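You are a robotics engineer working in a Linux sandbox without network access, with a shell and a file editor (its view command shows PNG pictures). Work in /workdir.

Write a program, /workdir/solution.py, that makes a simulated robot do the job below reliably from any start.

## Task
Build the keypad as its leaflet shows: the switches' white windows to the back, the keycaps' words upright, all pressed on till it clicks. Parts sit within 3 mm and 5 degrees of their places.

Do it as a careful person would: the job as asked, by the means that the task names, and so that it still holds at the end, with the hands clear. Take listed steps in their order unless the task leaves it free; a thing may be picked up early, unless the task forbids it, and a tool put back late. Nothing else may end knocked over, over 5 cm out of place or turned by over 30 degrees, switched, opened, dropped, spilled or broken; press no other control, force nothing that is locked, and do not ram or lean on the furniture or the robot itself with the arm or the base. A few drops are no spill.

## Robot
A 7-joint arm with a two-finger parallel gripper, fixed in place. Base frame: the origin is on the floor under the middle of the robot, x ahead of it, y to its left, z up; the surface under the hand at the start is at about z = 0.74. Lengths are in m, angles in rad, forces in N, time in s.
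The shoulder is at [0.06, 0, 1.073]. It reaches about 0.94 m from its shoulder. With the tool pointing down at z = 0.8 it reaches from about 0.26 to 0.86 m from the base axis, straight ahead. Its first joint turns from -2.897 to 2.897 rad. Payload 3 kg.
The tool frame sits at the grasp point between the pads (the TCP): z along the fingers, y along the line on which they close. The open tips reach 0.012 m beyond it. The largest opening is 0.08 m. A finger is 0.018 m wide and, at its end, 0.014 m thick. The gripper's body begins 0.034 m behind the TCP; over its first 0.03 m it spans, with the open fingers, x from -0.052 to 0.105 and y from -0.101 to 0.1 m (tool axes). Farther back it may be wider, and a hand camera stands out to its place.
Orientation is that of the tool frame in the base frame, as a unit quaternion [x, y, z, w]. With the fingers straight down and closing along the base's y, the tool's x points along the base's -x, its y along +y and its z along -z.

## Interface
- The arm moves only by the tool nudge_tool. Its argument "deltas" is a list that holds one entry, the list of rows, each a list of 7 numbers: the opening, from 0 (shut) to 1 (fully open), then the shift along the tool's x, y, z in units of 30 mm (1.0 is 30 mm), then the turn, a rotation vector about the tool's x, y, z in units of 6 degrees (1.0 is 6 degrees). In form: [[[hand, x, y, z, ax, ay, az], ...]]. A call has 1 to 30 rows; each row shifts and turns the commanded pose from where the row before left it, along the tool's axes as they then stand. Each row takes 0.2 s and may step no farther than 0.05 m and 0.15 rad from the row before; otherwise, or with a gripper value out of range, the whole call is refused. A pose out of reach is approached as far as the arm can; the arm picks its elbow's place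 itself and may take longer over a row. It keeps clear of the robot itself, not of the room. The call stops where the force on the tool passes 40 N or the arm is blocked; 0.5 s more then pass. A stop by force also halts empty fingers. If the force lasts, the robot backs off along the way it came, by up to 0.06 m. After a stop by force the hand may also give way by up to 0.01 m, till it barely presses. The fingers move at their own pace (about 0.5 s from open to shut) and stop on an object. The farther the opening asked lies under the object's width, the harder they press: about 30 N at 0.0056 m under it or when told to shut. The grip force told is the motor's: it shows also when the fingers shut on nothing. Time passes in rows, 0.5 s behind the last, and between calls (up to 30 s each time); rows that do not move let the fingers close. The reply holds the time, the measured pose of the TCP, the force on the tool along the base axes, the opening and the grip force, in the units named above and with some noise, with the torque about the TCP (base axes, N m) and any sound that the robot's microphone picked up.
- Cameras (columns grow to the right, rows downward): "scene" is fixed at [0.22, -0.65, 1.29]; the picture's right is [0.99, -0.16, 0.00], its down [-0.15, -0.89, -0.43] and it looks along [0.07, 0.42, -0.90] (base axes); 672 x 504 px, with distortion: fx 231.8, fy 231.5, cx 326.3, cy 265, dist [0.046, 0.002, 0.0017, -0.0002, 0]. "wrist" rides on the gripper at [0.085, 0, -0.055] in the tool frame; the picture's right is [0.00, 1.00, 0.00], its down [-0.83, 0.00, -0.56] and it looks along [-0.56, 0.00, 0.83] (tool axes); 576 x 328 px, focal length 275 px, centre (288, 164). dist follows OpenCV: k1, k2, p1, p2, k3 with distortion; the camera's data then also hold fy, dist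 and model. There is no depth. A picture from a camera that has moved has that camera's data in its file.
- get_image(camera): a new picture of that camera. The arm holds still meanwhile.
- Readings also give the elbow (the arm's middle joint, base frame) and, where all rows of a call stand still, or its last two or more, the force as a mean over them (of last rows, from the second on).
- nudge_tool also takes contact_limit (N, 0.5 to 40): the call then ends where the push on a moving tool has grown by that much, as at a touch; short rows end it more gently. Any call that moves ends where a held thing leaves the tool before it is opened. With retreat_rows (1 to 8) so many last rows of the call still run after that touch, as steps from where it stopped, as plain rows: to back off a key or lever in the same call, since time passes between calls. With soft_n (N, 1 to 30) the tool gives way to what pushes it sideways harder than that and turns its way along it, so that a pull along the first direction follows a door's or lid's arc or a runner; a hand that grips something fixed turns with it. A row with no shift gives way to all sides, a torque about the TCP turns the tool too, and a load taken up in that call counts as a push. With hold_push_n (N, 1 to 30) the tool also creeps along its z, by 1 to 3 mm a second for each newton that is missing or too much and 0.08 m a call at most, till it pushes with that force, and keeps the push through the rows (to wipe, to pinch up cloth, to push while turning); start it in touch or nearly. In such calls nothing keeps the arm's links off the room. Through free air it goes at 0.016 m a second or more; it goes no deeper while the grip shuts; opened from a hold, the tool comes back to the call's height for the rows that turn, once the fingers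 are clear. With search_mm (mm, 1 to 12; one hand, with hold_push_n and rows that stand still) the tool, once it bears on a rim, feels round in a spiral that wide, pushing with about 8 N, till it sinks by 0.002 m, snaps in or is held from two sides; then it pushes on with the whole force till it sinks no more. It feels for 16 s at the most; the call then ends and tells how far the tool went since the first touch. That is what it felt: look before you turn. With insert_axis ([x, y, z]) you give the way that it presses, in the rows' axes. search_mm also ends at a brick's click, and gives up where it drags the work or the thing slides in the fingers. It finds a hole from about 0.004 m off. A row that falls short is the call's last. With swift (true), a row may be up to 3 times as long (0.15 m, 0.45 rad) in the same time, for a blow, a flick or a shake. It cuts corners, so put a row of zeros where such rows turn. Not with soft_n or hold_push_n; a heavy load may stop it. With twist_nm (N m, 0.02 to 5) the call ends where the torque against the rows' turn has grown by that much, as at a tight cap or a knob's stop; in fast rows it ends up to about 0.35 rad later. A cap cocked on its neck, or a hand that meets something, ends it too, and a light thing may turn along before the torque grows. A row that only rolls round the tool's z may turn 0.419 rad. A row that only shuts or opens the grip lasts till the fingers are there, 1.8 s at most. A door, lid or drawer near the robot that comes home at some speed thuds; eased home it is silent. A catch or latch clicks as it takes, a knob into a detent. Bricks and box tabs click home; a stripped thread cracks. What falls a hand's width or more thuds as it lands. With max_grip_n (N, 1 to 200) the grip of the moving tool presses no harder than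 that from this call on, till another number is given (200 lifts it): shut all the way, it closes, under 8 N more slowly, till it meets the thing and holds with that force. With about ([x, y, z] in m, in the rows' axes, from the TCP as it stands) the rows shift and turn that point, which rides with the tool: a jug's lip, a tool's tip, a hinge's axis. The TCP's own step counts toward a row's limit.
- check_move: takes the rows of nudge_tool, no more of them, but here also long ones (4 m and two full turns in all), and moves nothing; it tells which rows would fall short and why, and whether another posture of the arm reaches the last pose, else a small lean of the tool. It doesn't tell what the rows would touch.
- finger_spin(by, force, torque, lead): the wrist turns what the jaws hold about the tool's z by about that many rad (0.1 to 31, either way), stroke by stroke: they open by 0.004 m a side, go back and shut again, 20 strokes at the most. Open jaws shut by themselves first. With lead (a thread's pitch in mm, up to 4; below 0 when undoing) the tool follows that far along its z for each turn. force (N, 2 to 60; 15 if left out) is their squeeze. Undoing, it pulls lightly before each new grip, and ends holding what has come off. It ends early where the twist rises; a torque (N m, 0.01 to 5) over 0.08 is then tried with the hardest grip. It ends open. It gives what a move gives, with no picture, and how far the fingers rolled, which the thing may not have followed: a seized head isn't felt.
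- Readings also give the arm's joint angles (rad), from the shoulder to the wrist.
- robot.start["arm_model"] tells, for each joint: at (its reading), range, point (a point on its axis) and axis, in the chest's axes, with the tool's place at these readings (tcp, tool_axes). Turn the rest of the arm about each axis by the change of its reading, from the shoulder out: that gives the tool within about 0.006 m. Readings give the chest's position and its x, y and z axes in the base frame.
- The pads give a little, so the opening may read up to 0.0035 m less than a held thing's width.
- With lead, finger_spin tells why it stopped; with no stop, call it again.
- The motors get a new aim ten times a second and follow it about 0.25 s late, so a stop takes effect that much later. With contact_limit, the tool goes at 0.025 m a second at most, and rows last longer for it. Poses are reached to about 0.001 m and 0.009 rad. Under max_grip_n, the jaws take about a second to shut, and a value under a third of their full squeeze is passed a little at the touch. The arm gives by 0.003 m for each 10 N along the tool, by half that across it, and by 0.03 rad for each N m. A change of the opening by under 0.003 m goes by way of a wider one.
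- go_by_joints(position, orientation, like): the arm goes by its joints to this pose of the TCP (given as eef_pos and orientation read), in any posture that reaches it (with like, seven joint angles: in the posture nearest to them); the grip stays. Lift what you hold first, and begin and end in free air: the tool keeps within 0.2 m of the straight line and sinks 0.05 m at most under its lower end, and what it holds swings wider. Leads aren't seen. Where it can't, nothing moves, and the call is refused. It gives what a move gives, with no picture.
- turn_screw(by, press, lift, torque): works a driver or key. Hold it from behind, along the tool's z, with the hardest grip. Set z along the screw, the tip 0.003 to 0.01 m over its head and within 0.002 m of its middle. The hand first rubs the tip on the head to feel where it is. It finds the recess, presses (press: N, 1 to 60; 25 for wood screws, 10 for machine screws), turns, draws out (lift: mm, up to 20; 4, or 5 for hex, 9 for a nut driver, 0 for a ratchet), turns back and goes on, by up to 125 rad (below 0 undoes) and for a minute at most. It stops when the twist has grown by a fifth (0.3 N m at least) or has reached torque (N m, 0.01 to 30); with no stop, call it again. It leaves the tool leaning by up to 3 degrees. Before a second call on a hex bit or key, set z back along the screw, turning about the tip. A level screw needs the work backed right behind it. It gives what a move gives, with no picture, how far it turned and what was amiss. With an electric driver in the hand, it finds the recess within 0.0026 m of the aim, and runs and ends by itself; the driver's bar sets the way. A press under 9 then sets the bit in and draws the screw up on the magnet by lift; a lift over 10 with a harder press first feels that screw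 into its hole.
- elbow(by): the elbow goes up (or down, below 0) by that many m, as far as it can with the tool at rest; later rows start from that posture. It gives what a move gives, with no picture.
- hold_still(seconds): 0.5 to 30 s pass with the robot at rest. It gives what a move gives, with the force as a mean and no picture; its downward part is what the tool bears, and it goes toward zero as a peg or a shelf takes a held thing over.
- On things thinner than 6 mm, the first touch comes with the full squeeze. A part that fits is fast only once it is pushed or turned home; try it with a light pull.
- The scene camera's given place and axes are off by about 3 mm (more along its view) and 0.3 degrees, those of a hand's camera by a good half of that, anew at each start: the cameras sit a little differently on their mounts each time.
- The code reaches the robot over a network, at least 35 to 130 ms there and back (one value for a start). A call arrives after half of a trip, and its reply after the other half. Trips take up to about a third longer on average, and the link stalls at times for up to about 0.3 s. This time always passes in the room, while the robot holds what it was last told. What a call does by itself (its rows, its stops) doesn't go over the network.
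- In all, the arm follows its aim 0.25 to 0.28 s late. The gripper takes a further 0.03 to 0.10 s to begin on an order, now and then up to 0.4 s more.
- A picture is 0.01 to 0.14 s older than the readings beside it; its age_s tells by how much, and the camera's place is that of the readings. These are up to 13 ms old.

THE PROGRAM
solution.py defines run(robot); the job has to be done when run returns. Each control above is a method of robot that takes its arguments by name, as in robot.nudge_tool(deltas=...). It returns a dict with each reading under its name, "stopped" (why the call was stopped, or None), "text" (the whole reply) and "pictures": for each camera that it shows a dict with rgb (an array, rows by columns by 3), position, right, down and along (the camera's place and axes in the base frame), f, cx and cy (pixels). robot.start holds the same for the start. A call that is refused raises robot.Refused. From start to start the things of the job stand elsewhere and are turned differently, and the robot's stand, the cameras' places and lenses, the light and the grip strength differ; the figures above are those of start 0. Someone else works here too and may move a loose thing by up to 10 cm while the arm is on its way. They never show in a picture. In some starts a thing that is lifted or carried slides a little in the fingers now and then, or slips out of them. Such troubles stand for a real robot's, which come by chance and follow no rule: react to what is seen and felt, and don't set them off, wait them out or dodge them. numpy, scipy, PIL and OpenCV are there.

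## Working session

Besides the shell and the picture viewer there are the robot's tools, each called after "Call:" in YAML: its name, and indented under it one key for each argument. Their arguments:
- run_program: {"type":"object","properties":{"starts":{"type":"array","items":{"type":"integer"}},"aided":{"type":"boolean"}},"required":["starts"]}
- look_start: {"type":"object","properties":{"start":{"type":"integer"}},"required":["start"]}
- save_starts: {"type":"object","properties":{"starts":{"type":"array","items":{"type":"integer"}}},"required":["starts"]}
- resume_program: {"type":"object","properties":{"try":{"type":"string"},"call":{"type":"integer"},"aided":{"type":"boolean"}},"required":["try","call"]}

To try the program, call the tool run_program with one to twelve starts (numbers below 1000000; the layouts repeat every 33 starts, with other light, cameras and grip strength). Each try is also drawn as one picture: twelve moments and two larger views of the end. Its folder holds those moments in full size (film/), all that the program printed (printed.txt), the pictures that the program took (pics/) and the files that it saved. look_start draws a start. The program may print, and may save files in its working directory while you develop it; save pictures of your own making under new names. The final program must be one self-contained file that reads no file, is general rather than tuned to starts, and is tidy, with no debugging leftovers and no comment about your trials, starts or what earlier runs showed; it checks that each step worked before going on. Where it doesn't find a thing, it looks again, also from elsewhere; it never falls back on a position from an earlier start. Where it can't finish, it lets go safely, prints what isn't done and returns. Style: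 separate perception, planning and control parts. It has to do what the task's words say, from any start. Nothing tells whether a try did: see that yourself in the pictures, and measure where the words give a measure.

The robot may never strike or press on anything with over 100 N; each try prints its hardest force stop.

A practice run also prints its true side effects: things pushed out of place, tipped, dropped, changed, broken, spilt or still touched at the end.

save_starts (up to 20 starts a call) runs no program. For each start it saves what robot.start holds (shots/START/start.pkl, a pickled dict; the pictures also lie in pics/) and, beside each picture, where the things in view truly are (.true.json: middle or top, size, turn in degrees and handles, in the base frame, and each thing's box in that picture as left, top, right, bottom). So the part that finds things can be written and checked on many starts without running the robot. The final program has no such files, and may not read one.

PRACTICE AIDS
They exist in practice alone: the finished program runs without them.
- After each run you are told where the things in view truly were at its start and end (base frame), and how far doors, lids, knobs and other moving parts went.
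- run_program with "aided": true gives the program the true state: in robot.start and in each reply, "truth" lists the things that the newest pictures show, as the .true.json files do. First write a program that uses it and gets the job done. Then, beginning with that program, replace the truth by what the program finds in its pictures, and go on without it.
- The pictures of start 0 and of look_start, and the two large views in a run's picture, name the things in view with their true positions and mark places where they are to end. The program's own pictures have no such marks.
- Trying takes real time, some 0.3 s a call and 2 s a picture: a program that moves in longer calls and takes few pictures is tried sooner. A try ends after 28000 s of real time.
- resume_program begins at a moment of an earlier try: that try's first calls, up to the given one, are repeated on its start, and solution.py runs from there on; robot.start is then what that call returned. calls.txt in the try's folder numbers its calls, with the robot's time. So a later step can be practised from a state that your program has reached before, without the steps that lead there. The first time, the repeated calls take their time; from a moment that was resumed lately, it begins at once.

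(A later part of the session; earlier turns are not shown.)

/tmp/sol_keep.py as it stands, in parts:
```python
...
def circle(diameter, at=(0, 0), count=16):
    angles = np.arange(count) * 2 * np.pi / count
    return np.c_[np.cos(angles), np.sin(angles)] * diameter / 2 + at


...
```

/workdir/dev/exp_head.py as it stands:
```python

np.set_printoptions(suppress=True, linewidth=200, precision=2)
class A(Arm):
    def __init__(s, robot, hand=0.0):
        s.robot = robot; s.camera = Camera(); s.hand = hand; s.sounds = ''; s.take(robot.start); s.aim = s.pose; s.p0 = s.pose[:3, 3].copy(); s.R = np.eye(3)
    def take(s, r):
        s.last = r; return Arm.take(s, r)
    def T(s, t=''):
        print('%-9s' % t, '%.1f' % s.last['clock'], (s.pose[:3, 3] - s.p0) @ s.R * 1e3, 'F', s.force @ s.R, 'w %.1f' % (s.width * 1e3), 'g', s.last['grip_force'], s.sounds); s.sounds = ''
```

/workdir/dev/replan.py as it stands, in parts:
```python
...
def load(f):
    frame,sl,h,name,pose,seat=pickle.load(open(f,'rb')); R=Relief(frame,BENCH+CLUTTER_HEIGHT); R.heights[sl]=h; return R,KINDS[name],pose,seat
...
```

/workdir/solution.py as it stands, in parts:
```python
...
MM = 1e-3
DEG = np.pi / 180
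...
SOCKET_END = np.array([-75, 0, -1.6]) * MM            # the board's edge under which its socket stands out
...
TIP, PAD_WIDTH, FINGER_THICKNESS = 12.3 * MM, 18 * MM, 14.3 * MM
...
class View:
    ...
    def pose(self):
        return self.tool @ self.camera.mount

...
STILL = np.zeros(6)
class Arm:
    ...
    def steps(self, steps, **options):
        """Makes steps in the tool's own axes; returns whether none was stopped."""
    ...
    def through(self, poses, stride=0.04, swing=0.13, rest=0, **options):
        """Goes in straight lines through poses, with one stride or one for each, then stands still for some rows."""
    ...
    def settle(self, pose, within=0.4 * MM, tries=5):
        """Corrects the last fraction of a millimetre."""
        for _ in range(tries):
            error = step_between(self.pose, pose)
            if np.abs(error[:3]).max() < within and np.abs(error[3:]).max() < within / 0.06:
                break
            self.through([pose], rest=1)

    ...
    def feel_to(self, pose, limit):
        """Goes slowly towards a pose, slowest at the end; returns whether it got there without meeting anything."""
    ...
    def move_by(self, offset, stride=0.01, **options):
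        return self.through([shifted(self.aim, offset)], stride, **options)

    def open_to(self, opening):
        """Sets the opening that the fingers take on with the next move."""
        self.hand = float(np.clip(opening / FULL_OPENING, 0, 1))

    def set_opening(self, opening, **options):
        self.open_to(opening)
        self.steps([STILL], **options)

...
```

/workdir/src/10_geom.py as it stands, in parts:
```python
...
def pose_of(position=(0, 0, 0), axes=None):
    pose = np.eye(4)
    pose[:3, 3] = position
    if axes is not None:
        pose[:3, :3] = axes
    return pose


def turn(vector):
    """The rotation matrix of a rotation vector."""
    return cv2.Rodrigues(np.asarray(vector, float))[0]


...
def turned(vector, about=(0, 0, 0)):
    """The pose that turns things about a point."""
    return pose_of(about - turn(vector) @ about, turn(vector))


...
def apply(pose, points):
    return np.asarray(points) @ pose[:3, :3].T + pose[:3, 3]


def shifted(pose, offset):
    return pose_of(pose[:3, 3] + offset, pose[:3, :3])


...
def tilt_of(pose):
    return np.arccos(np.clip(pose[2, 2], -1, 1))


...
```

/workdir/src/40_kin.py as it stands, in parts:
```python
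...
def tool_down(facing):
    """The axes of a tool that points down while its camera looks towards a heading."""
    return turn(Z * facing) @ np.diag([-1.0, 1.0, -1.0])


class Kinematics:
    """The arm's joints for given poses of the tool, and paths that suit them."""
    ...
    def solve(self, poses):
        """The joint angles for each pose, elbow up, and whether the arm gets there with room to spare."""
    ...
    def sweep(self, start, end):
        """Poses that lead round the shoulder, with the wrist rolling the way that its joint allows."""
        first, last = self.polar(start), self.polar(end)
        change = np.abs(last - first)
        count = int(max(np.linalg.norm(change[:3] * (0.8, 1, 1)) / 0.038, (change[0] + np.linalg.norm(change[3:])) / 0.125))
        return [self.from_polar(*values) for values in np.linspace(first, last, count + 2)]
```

```bash
cd /workdir; cat > /tmp/cfg.py <<'E'
import json,numpy as np,cv2,glob
def rot(a): a=np.radians(a); return np.array([[np.cos(a),-np.sin(a)],[np.sin(a),np.cos(a)]])
KEYS=[(-54,-16),(-43,16),(-32,-16),(-21,16),(-10,-16),(1,16),(12,-16),(46,16),(46,-16)]
sq=lambda w,h,c=(0,0): np.array([(-w/2,-h/2),(w/2,-h/2),(w/2,h/2),(-w/2,h/2)])+c
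ims=[]
for n in range(33):
    th={}
    for f in glob.glob(f'shots/{n}/pics/*true.json'):
        for t in json.load(open(f))['things']: th[t['name']]=t
    if 'keypad board' not in th or 'switch plate' not in th: print(n,'missing'); continue
    b,p=th['keypad board'],th['switch plate']
    tob=lambda q:(( (rot(p['yaw'])@np.array(q).T).T+np.array(p['centre'][:2])*1e3-np.array(b['centre'][:2])*1e3)@rot(b['yaw']))
    s=(rot(b['yaw'])@(-71,0)+np.array(b['centre'][:2])*1e3-np.array(p['centre'][:2])*1e3)@rot(p['yaw'])
    if abs(s[0])<83 and abs(s[1])<37:
        print(n,'socket in plate',s.round(1),'rel yaw',(p['yaw']-b['yaw']+180)%360-180,'z',b['centre'][2],b['foot_top_z'],'tilt',b['tilt'],p['tilt'])
        im=np.full((420,520,3),255,np.uint8); P=lambda q:np.int32(np.array(q)*(1.6,-1.6)+(360,210))
        cv2.fillPoly(im,[P(tob(sq(150,58)))],(190,190,190))
        for k in KEYS: cv2.fillPoly(im,[P(tob(sq(14,14,k)))],(255,255,255))
        for k in [(-69,-19),(-69,19),(69,-23),(69,23)]: cv2.circle(im,tuple(map(int,P(tob([k]))[0])),5,(0,0,0),1)
        cv2.polylines(im,[P(sq(150,58))],True,(0,140,0),2); cv2.polylines(im,[P(sq(7.5,9,(-71,0)))],True,(0,0,255),2)
        cv2.putText(im,str(n),(5,25),0,.9,(0,0,0),2); ims.append(im)
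while len(ims)%3: ims.append(ims[0]*0+255)
cv2.imwrite('/tmp/a.png',np.vstack([np.hstack(ims[i:i+3]) for i in range(0,len(ims),3)]))
E
python /tmp/cfg.py
```

```text
12 socket in plate [16.1 13.4] rel yaw 175.0 z 0.766 [0.753, 0.78] tilt 1 0
13 socket in plate [18.8 25.1] rel yaw 154.0 z 0.768 [0.751, 0.784] tilt 3 0
15 socket in plate [-30.2  30.9] rel yaw 98.0 z 0.767 [0.751, 0.784] tilt 3 8
24 socket in plate [-34.9   6.2] rel yaw 101.0 z 0.765 [0.751, 0.779] tilt 1 3
30 socket in plate [73.5  8.6] rel yaw -178.0 z 0.767 [0.753, 0.781] tilt 1 0
31 socket in plate [ 30.6 -30. ] rel yaw -160.0 z 0.768 [0.75, 0.785] tilt 5 0
```

View /tmp/a.png

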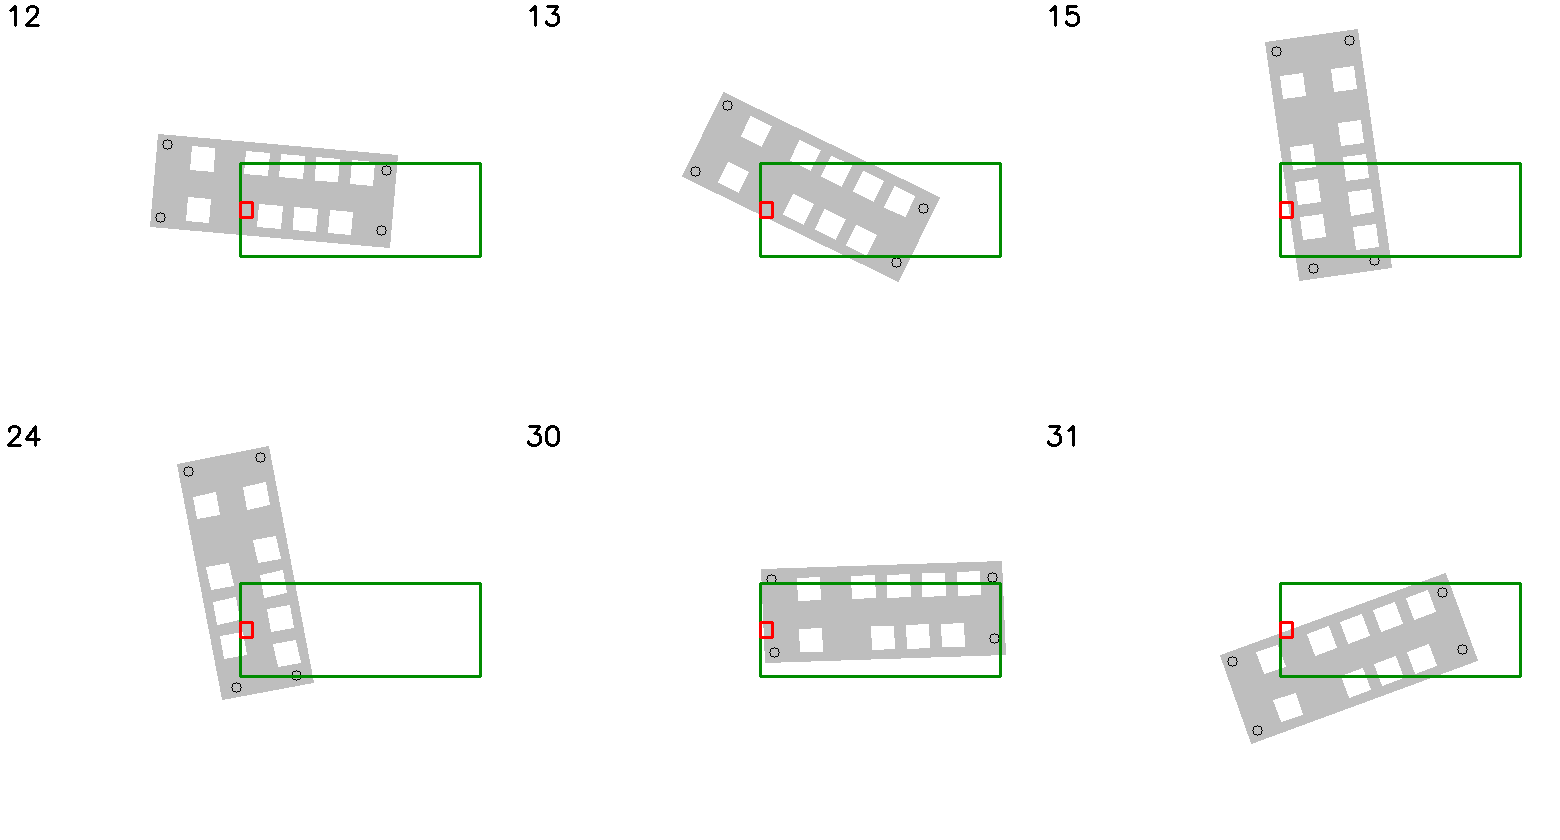

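```bash
cd /workdir; cat src/40_kin.py | sed -n 1,93p | grep -n "def \|class " ; grep -n "^def " src/10_geom.py; sed -n '/^def turned/,/^$/p;/^def tool_down/,/^$/p;/^def shifted/,/^$/p' src/10_geom.py
cat > /tmp/pre.py <<'E'
def truth(a):
    r = a.robot.get_image(camera='scene'); t = {x['name']: x for x in r['truth']['things']} if isinstance(r['truth'], dict) else {x['name']: x for x in r['truth']}
    return t
def show(a, tag):
    t = truth(a)
    for n in ('keypad board', 'switch plate'):
        if n in t: print('   ', tag, n, t[n]['centre'], 'yaw', t[n]['yaw'], 'tilt', t[n]['tilt'], t[n]['foot_top_z'])
    return t
def TT(a, t=''):
    print('%-9s' % t, '%.1f' % a.last['clock'], (a.pose[:3, 3] - a.p0) @ a.R * 1e3, 'F', a.force @ a.R, 'T', np.array(a.last['ft_torque']) @ a.R, 'w %.1f' % (a.width * 1e3), 'g', a.last['grip_force'], 'lean %.1f' % (180 - tilt_of(a.pose) / DEG), a.sounds, (a.last.get('stopped') or '')[:40]); a.sounds = ''
E
cat > /tmp/e.py <<'E'
def run(robot):
    a = A(robot, 1.0); kin = Kinematics(robot.start)
    t = show(a, 'start'); b = t['keypad board']
    B = pose_of(np.array(b['centre']) - 7.1 * MM * Z, turn(Z * b['yaw'] * DEG)); a.R = B[:3, :3]; a.p0 = B[:3, 3]
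    tools = np.array([B @ pose_of((-66 * MM, 0, TIP - 1.6 * MM), tool_down(f)) for f in (0, np.pi)])
    print(kin.solve(tools)[1], [t[:3, 0] @ B[:3, 0] for t in tools])
    tool = tools[kin.solve(tools)[1].argmax()]
    a.open_to(0.068)
    a.through(kin.sweep(a.pose, shifted(tool, 0.12 * Z)), rest=1); a.through([shifted(tool, 0.02 * Z)], rest=2); TT(a, 'above')
    a.feel_to(shifted(tool, -6 * MM * Z), 2); TT(a, 'touch')
    a.steps([STILL] * 5, hold_push_n=3); TT(a, 'push')
    a.set_opening(0, max_grip_n=200); TT(a, 'shut'); show(a, 'shut')
    a.steps([STILL] * 8, hold_push_n=15); TT(a, 'push')
    P = a.pose; corner = apply(P, (0, 0, TIP)) - 9 * MM * B[:3, 0]
    for k in range(1, 8):
        a.through([turned(-B[:3, 1] * 3.5 * k * DEG, corner) @ shifted(P, -(15 * 0.3) * MM * Z * 0)], rest=2); TT(a, 'rock%d' % k)
        if k % 2: show(a, 'rock')
    a.move_by(30 * MM * Z, 3 * MM); a.take(robot.hold_still(seconds=5)); TT(a, 'up'); show(a, 'up')
E
cat src/*.py dev/exp_head.py /tmp/pre.py /tmp/e.py > solution.py
```

```text
6:def tool_down(facing):
11:class Kinematics:
18:    def __init__(self, start):
30:    def forward(self, joints):
42:    def within_reach(self, poses):
50:    def solve(self, poses):
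72:    def twists(self, poses):
78:    def polar(self, pose):
84:    def from_polar(self, bearing, distance, height, twist, *lean):
88:    def sweep(self, start, end):
5:def pose_of(position=(0, 0, 0), axes=None):
13:def turn(vector):
18:def turn_vector(axes):
22:def turn_between(direction, other):
28:def turned(vector, about=(0, 0, 0)):
33:def inverse(pose):
37:def apply(pose, points):
41:def shifted(pose, offset):
45:def stepped(pose, step):
50:def step_between(pose, other):
55:def unit(vector):
59:def ramp(values, zero, one):
64:def heading(vector):
68:def wrapped(angle):
72:def tilt_of(pose):
76:def levelled(pose):
80:def square(width, depth=None, at=(0, 0)):
85:def circle(diameter, at=(0, 0), count=16):
90:def rounded(width, depth, radius):
def turned(vector, about=(0, 0, 0)):
    """The pose that turns things about a point."""
    return pose_of(about - turn(vector) @ about, turn(vector))

def shifted(pose, offset):
    return pose_of(pose[:3, 3] + offset, pose[:3, :3])
```

Call:
run_program:
  starts: [78]
  aided: true

```text
start 78: the program ran to its end; ended at 36 s after 26 calls; force stops 0; side effects: none; picture: runs/071_start78/film.png
truly, at the start (base frame, m): keypad board middle [0.774, -0.085, 0.766], turned 91.0 degrees; switch plate middle [0.763, -0.139, 0.754], turned -94.0 degrees; key switch middle [0.433, 0.031, 0.749], turned 53.0 degrees; red keycap middle [0.45, -0.182, 0.745], turned -134.0 degrees; key switch middle [0.447, -0.035, 0.749], turned -30.0 degrees; green keycap middle [0.76, -0.302, 0.745], turned 88.0 degrees; key switch middle [0.715, -0.388, 0.749], turned 62.0 degrees; yellow keycap middle [0.769, -0.36, 0.745], turned 118.0 degrees; key switch middle [0.691, 0.161, 0.749], turned -146.0 degrees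; blue keycap middle [0.493, -0.188, 0.745], turned 130.0 degrees; key switch middle [0.558, -0.321, 0.755], turned 78.0 degrees; white keycap middle [0.443, -0.374, 0.745], turned -134.0 degrees; key switch middle [0.604, -0.037, 0.748], turned 90.0 degrees; purple keycap middle [0.686, -0.351, 0.749], turned -95.0 degrees; key switch middle [0.773, 0.085, 0.749], turned -60.0 degrees; orange keycap middle [0.582, -0.268, 0.745], turned -136.0 degrees
truly, at the end (base frame, m): keypad board middle [0.773, -0.085, 0.766], turned 90.0 degrees; switch plate middle [0.762, -0.139, 0.754], turned -95.0 degrees; key switch middle [0.433, 0.031, 0.749], turned 53.0 degrees; red keycap middle [0.45, -0.182, 0.745], turned -134.0 degrees; key switch middle [0.447, -0.035, 0.749], turned -30.0 degrees; green keycap middle [0.76, -0.302, 0.745], turned 88.0 degrees; key switch middle [0.715, -0.388, 0.749], turned 62.0 degrees; yellow keycap middle [0.769, -0.36, 0.745], turned 118.0 degrees; key switch middle [0.691, 0.161, 0.749], turned -146.0 degrees; blue keycap middle [0.493, -0.188, 0.745], turned 130.0 degrees; key switch middle [0.558, -0.321, 0.755], turned 78.0 degrees; white keycap middle [0.443, -0.374, 0.745], turned -134.0 degrees; key switch middle [0.604, -0.037, 0.748], turned 90.0 degrees; purple keycap middle [0.686, -0.351, 0.749], turned -95.0 degrees; key switch middle [0.773, 0.085, 0.749], turned -60.0 degrees; orange keycap middle [0.582, -0.268, 0.745], turned -136.0 degrees
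[0.774, -0.085, 0.766] yaw 91.0 tilt 1 [0.753, 0.78]
    start switch plate [0.763, -0.139, 0.754] yaw -94.0 tilt 0 [0.752, 0.757]
[ True  True] [np.float64(-1.0), np.float64(1.0)]
above     5.8 [-65.15  -2.06  31.6 ] F [-0.17 -0.18 -0.17] T [0.   0.04 0.05] w 68.1 g 0.0 lean 0.2  
touch     12.4 [-66.5    0.46  16.1 ] F [ 0.1 -0.2 -0.4] T [-0.01  0.    0.01] w 68.1 g 0.0 lean 0.0  stopped in row 3: the force on the tool 
push      14.1 [-66.51   0.06  14.4 ] F [0.11 1.06 1.35] T [-0.16  0.01  0.  ] w 68.1 g 0.0 lean 0.5  
shut      15.3 [-66.51  -0.04  13.8 ] F [0.   0.78 0.73] T [-0.06  0.   -0.01] w 0.1 g 20.0 lean 0.0  
    shut keypad board [0.774, -0.085, 0.766] yaw 91.0 tilt 1 [0.753, 0.78]
    shut switch plate [0.763, -0.139, 0.754] yaw -94.0 tilt 0 [0.752, 0.757]
push      17.7 [-66.62  -0.84  11.4 ] F [ 0.41  3.88 13.17] T [-0.1  -0.02  0.01] w 0.1 g 20.5 lean 0.6  
rock1     19.0 [-67.53  -1.12  11.5 ] F [ 0.8   3.25 13.49] T [-0.06  0.11  0.04] w 0.1 g 20.3 lean 3.0  
    rock keypad board [0.775, -0.085, 0.766] yaw 91.0 tilt 0 [0.753, 0.778]
    rock switch plate [0.763, -0.139, 0.754] yaw -94.0 tilt 0 [0.752, 0.757]
rock2     20.3 [-68.23  -0.91  11.7 ] F [ 1.21  0.61 11.49] T [-0.06  0.08  0.04] w 0.1 g 20.6 lean 6.2  
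rock3     21.6 [-69.03  -1.2   12.1 ] F [ 1.94  0.4  11.93] T [-0.04  0.05  0.01] w 0.1 g 20.8 lean 9.9  
    rock keypad board [0.775, -0.085, 0.766] yaw 91.0 tilt 0 [0.753, 0.778]
    rock switch plate [0.763, -0.139, 0.754] yaw -94.0 tilt 0 [0.752, 0.757]
rock4     22.9 [-70.43  -0.97  12.4 ] F [ 1.73  1.19 12.45] T [-0.02  0.06 -0.06] w 0.1 g 20.2 lean 13.6  
rock5     24.2 [-71.03  -1.06  12.7 ] F [ 1.74  0.34 12.54] T [0.02 0.05 0.03] w 0.1 g 20.4 lean 16.8  
    rock keypad board [0.775, -0.085, 0.766] yaw 91.0 tilt 0 [0.753, 0.778]
    rock switch plate [0.764, -0.139, 0.754] yaw -94.0 tilt 0 [0.752, 0.757]
rock6     25.6 [-72.23  -1.14  13.  ] F [ 2.01  0.12 10.37] T [-0.12  0.05  0.09] w 0.1 g 20.3 lean 20.5  
rock7     26.8 [-73.03  -0.93  13.3 ] F [ 1.22  0.3  12.06] T [-0.06  0.01 -0.03] w 0.1 g 20.4 lean 24.2  
    rock keypad board [0.775, -0.085, 0.766] yaw 91.0 tilt 0 [0.753, 0.778]
    rock switch plate [0.763, -0.139, 0.754] yaw -94.0 tilt 0 [0.752, 0.757]
up        35.6 [-72.8    0.37  35.7 ] F [-0.08  0.02  0.03] T [-0.02 -0.01  0.01] w 0.1 g 20.8 lean 24.4  
    up keypad board [0.773, -0.085, 0.766] yaw 90.0 tilt 1 [0.753, 0.78]
    up switch plate [0.762, -0.139, 0.754] yaw -95.0 tilt 0 [0.752, 0.757]
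```

```bash
cd /workdir; python - <<'E'
s=open('/tmp/e.py').read()
s=s.replace("""    a.steps([STILL] * 5, hold_push_n=3); TT(a, 'push')
""","""    for _ in range(14):
        a.move_by(-0.8 * MM * Z, rest=2)
        if a.force[2] > 3: break
    TT(a, 'push')
""")
open('/tmp/e.py','w').write(s)
E
cat src/*.py dev/exp_head.py /tmp/pre.py /tmp/e.py > solution.py
```

```text
(no output)
```

Call:
run_program:
  starts: [78]
  aided: true

```text
start 78: the program ran to its end; ended at 48 s after 36 calls; force stops 0; side effects: kp board is still touched; kp plate is still touched; picture: runs/072_start78/film.png
truly, at the start (base frame, m): keypad board middle [0.774, -0.085, 0.766], turned 91.0 degrees; switch plate middle [0.763, -0.139, 0.754], turned -94.0 degrees; key switch middle [0.433, 0.031, 0.749], turned 53.0 degrees; red keycap middle [0.45, -0.182, 0.745], turned -134.0 degrees; key switch middle [0.447, -0.035, 0.749], turned -30.0 degrees; green keycap middle [0.76, -0.302, 0.745], turned 88.0 degrees; key switch middle [0.715, -0.388, 0.749], turned 62.0 degrees; yellow keycap middle [0.769, -0.36, 0.745], turned 118.0 degrees; key switch middle [0.691, 0.161, 0.749], turned -146.0 degrees; blue keycap middle [0.493, -0.188, 0.745], turned 130.0 degrees; key switch middle [0.558, -0.321, 0.755], turned 78.0 degrees; white keycap middle [0.443, -0.374, 0.745], turned -134.0 degrees; key switch middle [0.604, -0.037, 0.748], turned 90.0 degrees; purple keycap middle [0.686, -0.351, 0.749], turned -95.0 degrees; key switch middle [0.773, 0.085, 0.749], turned -60.0 degrees; orange keycap middle [0.582, -0.268, 0.745], turned -136.0 degrees
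truly, at the end (base frame, m): keypad board middle [0.773, -0.087, 0.77], turned 91.0 degrees; switch plate middle [0.761, -0.142, 0.771], turned -95.0 degrees; key switch middle [0.433, 0.031, 0.749], turned 53.0 degrees; red keycap middle [0.45, -0.182, 0.745], turned -134.0 degrees; key switch middle [0.447, -0.035, 0.749], turned -30.0 degrees; green keycap middle [0.76, -0.302, 0.745], turned 88.0 degrees; key switch middle [0.715, -0.388, 0.749], turned 62.0 degrees; yellow keycap middle [0.769, -0.36, 0.745], turned 118.0 degrees; key switch middle [0.691, 0.161, 0.749], turned -146.0 degrees; blue keycap middle [0.493, -0.188, 0.745], turned 130.0 degrees; key switch middle [0.558, -0.321, 0.755], turned 78.0 degrees; white keycap middle [0.443, -0.374, 0.745], turned -134.0 degrees; key switch middle [0.604, -0.037, 0.748], turned 90.0 degrees; purple keycap middle [0.686, -0.351, 0.749], turned -95.0 degrees; key switch middle [0.773, 0.085, 0.749], turned -60.0 degrees; orange keycap middle [0.582, -0.268, 0.745], turned -136.0 degrees
[0.774, -0.085, 0.766] yaw 91.0 tilt 1 [0.753, 0.78]
    start switch plate [0.763, -0.139, 0.754] yaw -94.0 tilt 0 [0.752, 0.757]
[ True  True] [np.float64(-1.0), np.float64(1.0)]
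above     5.8 [-64.64  -1.57  31.7 ] F [-0.13 -0.14 -0.25] T [0.   0.04 0.05] w 68.1 g 0.0 lean 0.0  
touch     13.6 [-66.5    0.46  16.5 ] F [-0.3   0.01 -0.1 ] T [0.01 0.01 0.  ] w 68.1 g 0.0 lean 0.2  stopped in row 3: the force on the tool 
push      26.1 [-65.99   0.95   9.9 ] F [0.14 2.2  4.38] T [-0.22  0.04  0.01] w 68.2 g 0.5 lean 0.4  
shut      27.7 [-65.79   1.35   9.6 ] F [-0.35  0.56  3.14] T [ 0.09  0.04 -0.01] w 56.8 g 25.9 lean 0.3  
    shut keypad board [0.773, -0.084, 0.766] yaw 91.0 tilt 1 [0.753, 0.78]
    shut switch plate [0.761, -0.139, 0.754] yaw -94.0 tilt 0 [0.752, 0.757]
push      30.0 [-66.11  -0.05   9.6 ] F [ 0.75  3.6  13.61] T [0.42 0.08 0.05] w 56.8 g 26.0 lean 0.2  
rock1     31.3 [-66.71  -0.14   9.9 ] F [ 1.29  1.49 14.52] T [ 0.41  0.08 -0.04] w 56.8 g 26.4 lean 3.4  
    rock keypad board [0.774, -0.085, 0.766] yaw 91.0 tilt 1 [0.753, 0.78]
    rock switch plate [0.763, -0.139, 0.754] yaw -94.0 tilt 0 [0.751, 0.757]
rock2     32.6 [-67.71  -0.02  10.5 ] F [ 2.6  -0.84 12.78] T [ 0.4   0.07 -0.05] w 56.8 g 26.0 lean 7.1  
rock3     33.9 [-68.72  -0.3   10.9 ] F [ 1.87  1.4  13.78] T [ 0.53  0.06 -0.01] w 56.8 g 25.7 lean 10.5  
    rock keypad board [0.774, -0.085, 0.767] yaw 91.0 tilt 1 [0.753, 0.78]
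    rock switch plate [0.763, -0.139, 0.754] yaw -94.0 tilt 1 [0.751, 0.757]
rock4     35.2 [-69.71  -0.08  11.  ] F [ 1.31 -0.62 13.81] T [ 0.4  -0.01 -0.04] w 56.8 g 26.4 lean 13.8  
rock5     36.5 [-70.81   0.14  11.4 ] F [ 0.4  -1.09 14.21] T [0.47 0.07 0.  ] w 56.8 g 25.8 lean 17.1  
    rock keypad board [0.775, -0.085, 0.767] yaw 90.0 tilt 1 [0.753, 0.78]
    rock switch plate [0.763, -0.139, 0.754] yaw -95.0 tilt 1 [0.751, 0.757]
rock6     37.9 [-71.61  -0.05  11.8 ] F [ 0.53 -0.18 14.13] T [ 0.4   0.08 -0.01] w 56.8 g 26.1 lean 20.9  
rock7     39.1 [-72.41   0.16  12.  ] F [ 1.79  0.98 15.61] T [0.53 0.03 0.04] w 56.8 g 26.1 lean 24.3  
    rock keypad board [0.774, -0.085, 0.767] yaw 90.0 tilt 1 [0.753, 0.78]
    rock switch plate [0.763, -0.139, 0.754] yaw -95.0 tilt 1 [0.751, 0.757]
up        47.7 [-73.59   1.48  34.5 ] F [ 0.26  0.22 -0.29] T [0.01 0.01 0.  ] w 56.8 g 26.3 lean 24.5  
    up keypad board [0.773, -0.087, 0.77] yaw 91.0 tilt 14 [0.74, 0.8]
    up switch plate [0.761, -0.142, 0.771] yaw -95.0 tilt 15 [0.749, 0.794]
```

```bash
cd /workdir; cat > /tmp/e.py <<'E'
def run(robot):
    a = A(robot, 1.0); kin = Kinematics(robot.start)
    t = show(a, 'start'); b = t['keypad board']
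    B = pose_of(np.array(b['centre']) - 7.1 * MM * Z, turn(Z * b['yaw'] * DEG)); a.R = B[:3, :3]; a.p0 = B[:3, 3]
    tools = np.array([B @ pose_of((46 * MM, 16 * MM, TIP + 7.5 * MM), tool_down(f)) for f in (np.pi / 2, -np.pi / 2)])
    pivot = apply(B, SOCKET_END); rock = lambda P, ang: turned(-B[:3, 1] * ang * DEG, pivot) @ P
    ok = kin.solve(tools)[1] & kin.solve([rock(t, 35) for t in tools])[1]; print(ok)
    tool = tools[ok.argmax()]
    a.open_to(0.02)
    a.through(kin.sweep(a.pose, shifted(tool, 0.12 * Z)), rest=1); a.through([shifted(tool, 0.02 * Z)], rest=2); TT(a, 'above')
    a.through([tool], 2 * MM, rest=2); a.settle(tool); TT(a, 'at')
    a.set_opening(0, max_grip_n=200); TT(a, 'shut'); show(a, 'shut')
    P = a.aim
    for k in range(1, 11):
        a.through([rock(P, 3.5 * k)], 3 * MM, rest=3); TT(a, 'rock%d' % k)
        if k % 2 == 0: show(a, 'rock')
    a.move_by(30 * MM * Z, 3 * MM); a.take(robot.hold_still(seconds=5)); TT(a, 'up'); show(a, 'up')
E
cat src/*.py dev/exp_head.py /tmp/pre.py /tmp/e.py > solution.py
```

```text
(no output)
```

Call:
run_program:
  starts: [78]
  aided: true

```text
start 78: the program ran to its end; ended at 46 s after 29 calls; force stops 0; side effects: kp board is still touched; picture: runs/073_start78/film.png
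truly, at the start (base frame, m): keypad board middle [0.774, -0.085, 0.766], turned 91.0 degrees; switch plate middle [0.763, -0.139, 0.754], turned -94.0 degrees; key switch middle [0.433, 0.031, 0.749], turned 53.0 degrees; red keycap middle [0.45, -0.182, 0.745], turned -134.0 degrees; key switch middle [0.447, -0.035, 0.749], turned -30.0 degrees; green keycap middle [0.76, -0.302, 0.745], turned 88.0 degrees; key switch middle [0.715, -0.388, 0.749], turned 62.0 degrees; yellow keycap middle [0.769, -0.36, 0.745], turned 118.0 degrees; key switch middle [0.691, 0.161, 0.749], turned -146.0 degrees; blue keycap middle [0.493, -0.188, 0.745], turned 130.0 degrees; key switch middle [0.558, -0.321, 0.755], turned 78.0 degrees; white keycap middle [0.443, -0.374, 0.745], turned -134.0 degrees; key switch middle [0.604, -0.037, 0.748], turned 90.0 degrees; purple keycap middle [0.686, -0.351, 0.749], turned -95.0 degrees; key switch middle [0.773, 0.085, 0.749], turned -60.0 degrees; orange keycap middle [0.582, -0.268, 0.745], turned -136.0 degrees
truly, at the end (base frame, m): keypad board middle [0.774, -0.106, 0.84], turned 90.0 degrees; switch plate middle [0.762, -0.147, 0.802], turned -96.0 degrees; key switch middle [0.433, 0.031, 0.749], turned 53.0 degrees; red keycap middle [0.45, -0.182, 0.745], turned -134.0 degrees; key switch middle [0.447, -0.035, 0.749], turned -30.0 degrees; green keycap middle [0.76, -0.302, 0.745], turned 88.0 degrees; key switch middle [0.715, -0.388, 0.749], turned 62.0 degrees; yellow keycap middle [0.769, -0.36, 0.745], turned 118.0 degrees; key switch middle [0.691, 0.161, 0.749], turned -146.0 degrees; blue keycap middle [0.493, -0.188, 0.745], turned 130.0 degrees; key switch middle [0.558, -0.321, 0.755], turned 78.0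 degrees; white keycap middle [0.443, -0.374, 0.745], turned -134.0 degrees; key switch middle [0.604, -0.037, 0.748], turned 90.0 degrees; purple keycap middle [0.686, -0.351, 0.749], turned -95.0 degrees; key switch middle [0.773, 0.085, 0.749], turned -60.0 degrees; orange keycap middle [0.582, -0.268, 0.745], turned -136.0 degrees
]
above     7.0 [46.86 14.68 40.1 ] F [-0.19 -0.11 -0.76] T [-0.01  0.    0.01] w 20.6 g 0.2 lean 0.2  
at        16.4 [45.19 16.21 20.6 ] F [ 0.11  0.8  -0.5 ] T [-0.   -0.01 -0.02] w 20.6 g 0.0 lean 0.1  
shut      17.5 [45.29 16.21 20.5 ] F [ 0.1   0.07 -0.04] T [0. 0. 0.] w 8.0 g 25.7 lean 0.2  
    shut keypad board [0.774, -0.086, 0.767] yaw 91.0 tilt 1 [0.753, 0.78]
    shut switch plate [0.763, -0.14, 0.755] yaw -94.0 tilt 1 [0.751, 0.758]
rock1     19.5 [43.99 16.33 28.  ] F [ 0.1   0.04 -0.85] T [ 0.02 -0.05  0.02] w 7.6 g 25.9 lean 3.3  
rock2     21.3 [41.29 16.18 35.3 ] F [-0.08  0.29 -0.5 ] T [-0.01 -0.02  0.01] w 7.6 g 25.7 lean 6.9  
    rock keypad board [0.775, -0.088, 0.776] yaw 91.0 tilt 7 [0.755, 0.798]
    rock switch plate [0.763, -0.14, 0.759] yaw -94.0 tilt 7 [0.747, 0.77]
rock3     23.3 [39.87 15.01 42.  ] F [ 0.14  0.08 -0.42] T [ 0.02 -0.05 -0.01] w 7.6 g 25.8 lean 10.3  
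rock4     25.1 [37.67 15.24 49.1 ] F [0.34 0.25 0.02] T [ 0.01  0.03 -0.04] w 7.5 g 25.8 lean 13.8  
    rock keypad board [0.775, -0.09, 0.787] yaw 91.0 tilt 12 [0.759, 0.814]
    rock switch plate [0.764, -0.14, 0.764] yaw -95.0 tilt 12 [0.746, 0.782]
rock5     27.1 [34.   17.11 55.  ] F [0.25 0.08 0.06] T [ 0.    0.03 -0.02] w 7.5 g 26.5 lean 17.6  
rock6     29.0 [29.59 16.19 61.6 ] F [-0.21 -0.05  0.48] T [ 0.    0.08 -0.03] w 7.5 g 25.9 lean 20.9  
    rock keypad board [0.774, -0.095, 0.796] yaw 91.0 tilt 17 [0.763, 0.829]
    rock switch plate [0.763, -0.144, 0.769] yaw -95.0 tilt 16 [0.745, 0.793]
rock7     30.9 [25.39 16.46 67.7 ] F [-0.53 -0.18  0.14] T [-0.01  0.1   0.  ] w 7.5 g 25.9 lean 24.7  
rock8     32.8 [21.78 15.62 74.9 ] F [0.09 0.12 0.2 ] T [ 0.    0.11 -0.04] w 7.5 g 26.4 lean 28.0  
    rock keypad board [0.775, -0.1, 0.806] yaw 91.0 tilt 22 [0.767, 0.846]
    rock switch plate [0.764, -0.147, 0.775] yaw -95.0 tilt 21 [0.745, 0.805]
rock9     34.9 [16.67 15.61 80.5 ] F [ 0.67 -0.28  0.37] T [-0.03  0.08  0.01] w 7.5 g 26.1 lean 31.3  
rock10    36.8 [11.27 15.11 85.1 ] F [0.27 0.24 1.06] T [-0.01  0.15  0.01] w 7.6 g 26.2 lean 34.9  
    rock keypad board [0.776, -0.108, 0.814] yaw 91.0 tilt 26 [0.77, 0.859]
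    rock switch plate [0.765, -0.152, 0.78] yaw -95.0 tilt 26 [0.745, 0.815]
up        45.4 [ 11.49  16.5  114.7 ] F [ 0.1  -0.03 -0.74] T [ 0.04 -0.01  0.03] w 7.9 g 25.3 lean 35.2  
    up keypad board [0.774, -0.106, 0.84] yaw 90.0 tilt 30 [0.791, 0.889]
    up switch plate [0.762, -0.147, 0.802] yaw -96.0 tilt 30 [0.762, 0.843]
```

```bash
cd /workdir; cat runs/073_start78/calls.txt | sed -n 20,30p | cut -c1-100; cat > /tmp/e.py <<'E'
def run(robot):
    a = A(robot, 0.0); a.R = turn(Z * 91 * DEG); a.p0 = np.array([0.774, -0.085, 0.759])
    for k in range(1, 14):
        a.move_by(-5 * MM * Z, 3 * MM, rest=3); TT(a, 'down%d' % k)
        if k % 2 == 0: show(a, 'down')
        if a.force[2] > 15 or a.width < 0.004: break
    a.move_by(60 * MM * Z, 3 * MM); a.take(robot.hold_still(seconds=5)); TT(a, 'up'); show(a, 'up')
E
cat src/*.py dev/exp_head.py /tmp/pre.py /tmp/e.py > solution.py
```

```text
20 29.1 s get_image
21 30.9 s nudge_tool
22 32.8 s nudge_tool
23 32.9 s get_image
24 34.9 s nudge_tool
25 36.8 s nudge_tool
26 36.9 s get_image
27 39.8 s nudge_tool
28 45.4 s hold_still
29 45.5 s get_image
```

Call:
resume_program:
  try: "073_start78"
  call: 25
  aided: true

```text
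start 78: the program ran to its end; ended at 69 s after 22 calls; force stops 0; side effects: none; picture: runs/074_start78/film.png
truly, at the start (base frame, m): keypad board middle [0.774, -0.085, 0.766], turned 91.0 degrees; switch plate middle [0.763, -0.139, 0.754], turned -94.0 degrees; key switch middle [0.433, 0.031, 0.749], turned 53.0 degrees; red keycap middle [0.45, -0.182, 0.745], turned -134.0 degrees; key switch middle [0.447, -0.035, 0.749], turned -30.0 degrees; green keycap middle [0.76, -0.302, 0.745], turned 88.0 degrees; key switch middle [0.715, -0.388, 0.749], turned 62.0 degrees; yellow keycap middle [0.769, -0.36, 0.745], turned 118.0 degrees; key switch middle [0.691, 0.161, 0.749], turned -146.0 degrees; blue keycap middle [0.493, -0.188, 0.745], turned 130.0 degrees; key switch middle [0.558, -0.321, 0.755], turned 78.0 degrees; white keycap middle [0.443, -0.374, 0.745], turned -134.0 degrees; key switch middle [0.604, -0.037, 0.748], turned 90.0 degrees; purple keycap middle [0.686, -0.351, 0.749], turned -95.0 degrees; key switch middle [0.773, 0.085, 0.749], turned -60.0 degrees; orange keycap middle [0.582, -0.268, 0.745], turned -136.0 degrees
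truly, at the end (base frame, m): keypad board middle [0.776, -0.11, 0.764], turned 91.0 degrees; switch plate middle [0.765, -0.165, 0.754], turned -94.0 degrees; key switch middle [0.433, 0.031, 0.749], turned 53.0 degrees; red keycap middle [0.45, -0.182, 0.745], turned -134.0 degrees; key switch middle [0.447, -0.035, 0.749], turned -30.0 degrees; green keycap middle [0.76, -0.302, 0.745], turned 88.0 degrees; key switch middle [0.715, -0.388, 0.749], turned 62.0 degrees; yellow keycap middle [0.769, -0.36, 0.745], turned 118.0 degrees; key switch middle [0.691, 0.161, 0.749], turned -146.0 degrees; blue keycap middle [0.493, -0.188, 0.745], turned 130.0 degrees; key switch middle [0.558, -0.321, 0.755], turned 78.0 degrees; white keycap middle [0.443, -0.374, 0.745], turned -134.0 degrees; key switch middle [0.604, -0.037, 0.748], turned 90.0 degrees; purple keycap middle [0.686, -0.351, 0.749], turned -95.0 degrees; key switch middle [0.773, 0.085, 0.749], turned -60.0 degrees; orange keycap middle [0.582, -0.268, 0.745], turned -136.0 degrees
[0.81 0.42 1.8 ] T [0.02 0.18 0.02] w 8.1 g 26.0 lean 34.9  
down2     39.7 [11.67 15.3  76.3 ] F [0.03 0.18 1.18] T [ 0.02  0.21 -0.02] w 8.4 g 25.6 lean 34.9  
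    down keypad board [0.776, -0.109, 0.807] yaw 91.0 tilt 22 [0.767, 0.848]
    down switch plate [0.765, -0.155, 0.776] yaw -95.0 tilt 22 [0.745, 0.807]
down3     41.5 [10.66 14.82 71.5 ] F [0.09 0.05 1.74] T [-0.03  0.24 -0.02] w 8.5 g 26.4 lean 34.7  
down4     43.1 [11.36 14.9  66.6 ] F [-0.66  0.16  0.94] T [-0.01  0.24  0.  ] w 8.2 g 25.7 lean 34.7  
    down keypad board [0.776, -0.11, 0.8] yaw 91.0 tilt 19 [0.763, 0.836]
    down switch plate [0.765, -0.158, 0.771] yaw -94.0 tilt 19 [0.744, 0.798]
down5     44.9 [12.17 15.39 60.8 ] F [-0.09  0.1   1.29] T [-0.01  0.28 -0.01] w 8.7 g 26.0 lean 34.7  
down6     46.5 [11.58 16.2  55.6 ] F [-0.24  0.25  1.61] T [ 0.02  0.25 -0.03] w 8.9 g 26.2 lean 34.8  
    down keypad board [0.775, -0.111, 0.791] yaw 92.0 tilt 15 [0.759, 0.823]
    down switch plate [0.765, -0.16, 0.766] yaw -94.0 tilt 15 [0.744, 0.787]
down7     48.3 [12.09 16.49 49.7 ] F [-0.2  -0.17  0.93] T [-0.01  0.26 -0.01] w 8.9 g 25.8 lean 34.8  
down8     49.9 [11.59 16.3  45.4 ] F [0.29 0.02 1.81] T [-0.02  0.24  0.  ] w 9.0 g 25.4 lean 34.8  
    down keypad board [0.775, -0.111, 0.782] yaw 92.0 tilt 13 [0.753, 0.811]
    down switch plate [0.764, -0.162, 0.759] yaw -94.0 tilt 13 [0.74, 0.778]
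down9     51.7 [11.68 16.2  40.5 ] F [0.03 0.2  2.53] T [-0.04  0.26 -0.01] w 9.4 g 26.6 lean 34.7  
down10    53.4 [12.66 14.88 35.4 ] F [0.37 0.32 2.47] T [ 0.02  0.27 -0.04] w 9.6 g 25.8 lean 34.8  
    down keypad board [0.776, -0.111, 0.775] yaw 91.0 tilt 9 [0.752, 0.799]
    down switch plate [0.764, -0.163, 0.756] yaw -95.0 tilt 8 [0.742, 0.769]
down11    55.1 [11.67 15.1  31.5 ] F [1.01 0.1  2.84] T [ 0.02  0.26 -0.03] w 10.1 g 25.8 lean 34.7  
down12    56.8 [11.47 15.1  25.5 ] F [1.28 0.06 3.18] T [-0.02  0.3   0.01] w 10.2 g 25.6 lean 34.7  
    down keypad board [0.775, -0.113, 0.769] yaw 91.0 tilt 3 [0.752, 0.785]
    down switch plate [0.764, -0.167, 0.754] yaw -94.0 tilt 3 [0.748, 0.761]
down13    58.2 [10.06 14.63 25.1 ] F [-1.03  2.24 10.64] T [-0.   -0.03  0.02] w 0.0 g 18.2 lean 35.0  stopped in row 4: the held thing left th
up        68.7 [ 9.38 15.94 83.7 ] F [0.09 0.02 0.07] T [-0.01  0.   -0.02] w 0.0 g 18.1 lean 35.0  
    up keypad board [0.776, -0.11, 0.764] yaw 91.0 tilt 1 [0.751, 0.778]
    up switch plate [0.765, -0.165, 0.754] yaw -94.0 tilt 2 [0.749, 0.759]
```

```bash
cd /workdir; cat > /tmp/e.py <<'E'
SIDE = 1
def run(robot):
    a = A(robot, 1.0); kin = Kinematics(robot.start)
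    t = show(a, 'start'); b = t['keypad board']
    B = pose_of(np.array(b['centre']) - 7.1 * MM * Z, turn(Z * b['yaw'] * DEG)); a.R = B[:3, :3]; a.p0 = B[:3, 3]
    tools = np.array([B @ pose_of((36 * MM, 0, TIP - 4 * MM), tool_down(f)) for f in (0, np.pi)])
    tool = [t for t in tools if t[:3, 0] @ B[:3, 0] * SIDE > 0][0]
    hinge = apply(B, (36 * MM, 0, 0)); rock = lambda P, ang: turned(-B[:3, 1] * ang * DEG, hinge) @ P
    print([(ang, bool(kin.solve(rock(tool, ang))[1][0])) for ang in range(0, 90, 10)])
    a.open_to(0.066)
    a.through(kin.sweep(a.pose, shifted(tool, 0.12 * Z)), rest=1); a.through([shifted(tool, 0.02 * Z)], rest=2); TT(a, 'above')
    a.through([tool], 2 * MM, rest=2); a.settle(tool); TT(a, 'at')
    a.set_opening(0, max_grip_n=200); TT(a, 'shut'); show(a, 'shut')
    P = a.aim
    for k in range(20, 75, 3):
        a.through([rock(P, k)], 3 * MM, 0.06, rest=3); TT(a, 'rock%d' % k)
        if np.linalg.norm(a.force) > 4 or a.last['stopped']: break
    show(a, 'end')
E
cat src/*.py dev/exp_head.py /tmp/pre.py /tmp/e.py > solution.py
```

```text
(no output)
```

Call:
run_program:
  starts: [78]
  aided: true

```text
start 78: the program ran to its end; ended at 27 s after 18 calls; force stops 0; side effects: kp board is still touched; picture: runs/075_start78/film.png
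truly, at the start (base frame, m): keypad board middle [0.774, -0.085, 0.766], turned 91.0 degrees; switch plate middle [0.763, -0.139, 0.754], turned -94.0 degrees; key switch middle [0.433, 0.031, 0.749], turned 53.0 degrees; red keycap middle [0.45, -0.182, 0.745], turned -134.0 degrees; key switch middle [0.447, -0.035, 0.749], turned -30.0 degrees; green keycap middle [0.76, -0.302, 0.745], turned 88.0 degrees; key switch middle [0.715, -0.388, 0.749], turned 62.0 degrees; yellow keycap middle [0.769, -0.36, 0.745], turned 118.0 degrees; key switch middle [0.691, 0.161, 0.749], turned -146.0 degrees; blue keycap middle [0.493, -0.188, 0.745], turned 130.0 degrees; key switch middle [0.558, -0.321, 0.755], turned 78.0 degrees; white keycap middle [0.443, -0.374, 0.745], turned -134.0 degrees; key switch middle [0.604, -0.037, 0.748], turned 90.0 degrees; purple keycap middle [0.686, -0.351, 0.749], turned -95.0 degrees; key switch middle [0.773, 0.085, 0.749], turned -60.0 degrees; orange keycap middle [0.582, -0.268, 0.745], turned -136.0 degrees
truly, at the end (base frame, m): keypad board middle [0.774, -0.086, 0.766], turned 90.0 degrees; switch plate middle [0.763, -0.14, 0.755], turned -95.0 degrees; key switch middle [0.433, 0.031, 0.749], turned 53.0 degrees; red keycap middle [0.45, -0.182, 0.745], turned -134.0 degrees; key switch middle [0.447, -0.035, 0.749], turned -30.0 degrees; green keycap middle [0.76, -0.302, 0.745], turned 88.0 degrees; key switch middle [0.715, -0.388, 0.749], turned 62.0 degrees; yellow keycap middle [0.769, -0.36, 0.745], turned 118.0 degrees; key switch middle [0.691, 0.161, 0.749], turned -146.0 degrees; blue keycap middle [0.493, -0.188, 0.745], turned 130.0 degrees; key switch middle [0.558, -0.321, 0.755], turned 78.0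 degrees; white keycap middle [0.443, -0.374, 0.745], turned -134.0 degrees; key switch middle [0.604, -0.037, 0.748], turned 90.0 degrees; purple keycap middle [0.686, -0.351, 0.749], turned -95.0 degrees; orange keycap middle [0.582, -0.268, 0.745], turned -136.0 degrees; knurled knob middle [0.717, -0.278, 0.748], turned 109.0 degrees
    start keypad board [0.774, -0.085, 0.766] yaw 91.0 tilt 1 [0.753, 0.78]
    start switch plate [0.763, -0.139, 0.754] yaw -94.0 tilt 0 [0.752, 0.757]
[(0, True), (10, True), (20, True), (30, True), (40, True), (50, True), (60, True), (70, True), (80, False)]
above     7.4 [36.88 -1.54 28.5 ] F [-0.18 -0.3  -0.43] T [0.   0.04 0.05] w 66.1 g 0.0 lean 0.2  
at        15.8 [36.09 -0.83  8.5 ] F [0.21 1.03 0.6 ] T [-0.13  0.02  0.  ] w 66.1 g 0.0 lean 0.1  
shut      17.3 [35.68 -1.32  7.7 ] F [0.24 0.24 0.3 ] T [-0.   -0.03  0.02] w 57.3 g 25.9 lean 0.3  
    shut keypad board [0.775, -0.085, 0.766] yaw 91.0 tilt 1 [0.753, 0.779]
    shut switch plate [0.763, -0.14, 0.754] yaw -95.0 tilt 1 [0.751, 0.757]
rock20    19.9 [32.69 -1.07  9.6 ] F [0.35 0.48 1.97] T [-0.08  0.13 -0.02] w 57.0 g 26.0 lean 19.7  
rock23    21.4 [32.1  -0.56  9.3 ] F [-0.11 -0.24  1.65] T [0.04 0.22 0.08] w 57.0 g 26.0 lean 22.6  
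rock26    22.8 [31.38 -1.45  8.6 ] F [0.15 0.87 1.88] T [ 0.04  0.19 -0.09] w 57.0 g 25.7 lean 26.0  
rock29    24.2 [31.3  -0.55  9.2 ] F [0.27 0.14 1.17] T [ 0.03  0.11 -0.02] w 57.0 g 25.8 lean 28.9  
rock32    25.7 [30.79 -0.74  9.1 ] F [-0.2   0.44  3.77] T [0.11 0.19 0.07] w 57.0 g 26.0 lean 31.9  
rock35    27.1 [30.49 -0.63  9.4 ] F [-0.31  1.38  6.03] T [-0.23  0.13 -0.17] w 57.0 g 26.1 lean 35.0  
    end keypad board [0.774, -0.086, 0.766] yaw 90.0 tilt 1 [0.754, 0.779]
    end switch plate [0.763, -0.14, 0.755] yaw -95.0 tilt 1 [0.751, 0.758]
```

```bash
cd /workdir; cat > /tmp/e.py <<'E'
def run(robot):
    a = A(robot, 0.0); a.R = turn(Z * 91 * DEG); a.p0 = np.array([0.774, -0.085, 0.759]); B = pose_of(a.p0, a.R)
    a.move_by(5 * MM * Z, rest=2); TT(a, 'up')
    hinge = apply(B, (36 * MM, 0, 5 * MM)); rock = lambda P, ang: turned(-B[:3, 1] * ang * DEG, hinge) @ P
    P = a.aim
    for k in range(3, 40, 3):
        a.through([rock(P, k)], 3 * MM, 0.06, rest=3); TT(a, 'rock%d' % k)
        if np.linalg.norm(a.force) > 5 or a.last['stopped']: break
    show(a, 'end')
E
cat src/*.py dev/exp_head.py /tmp/pre.py /tmp/e.py > solution.py
```

```text
(no output)
```

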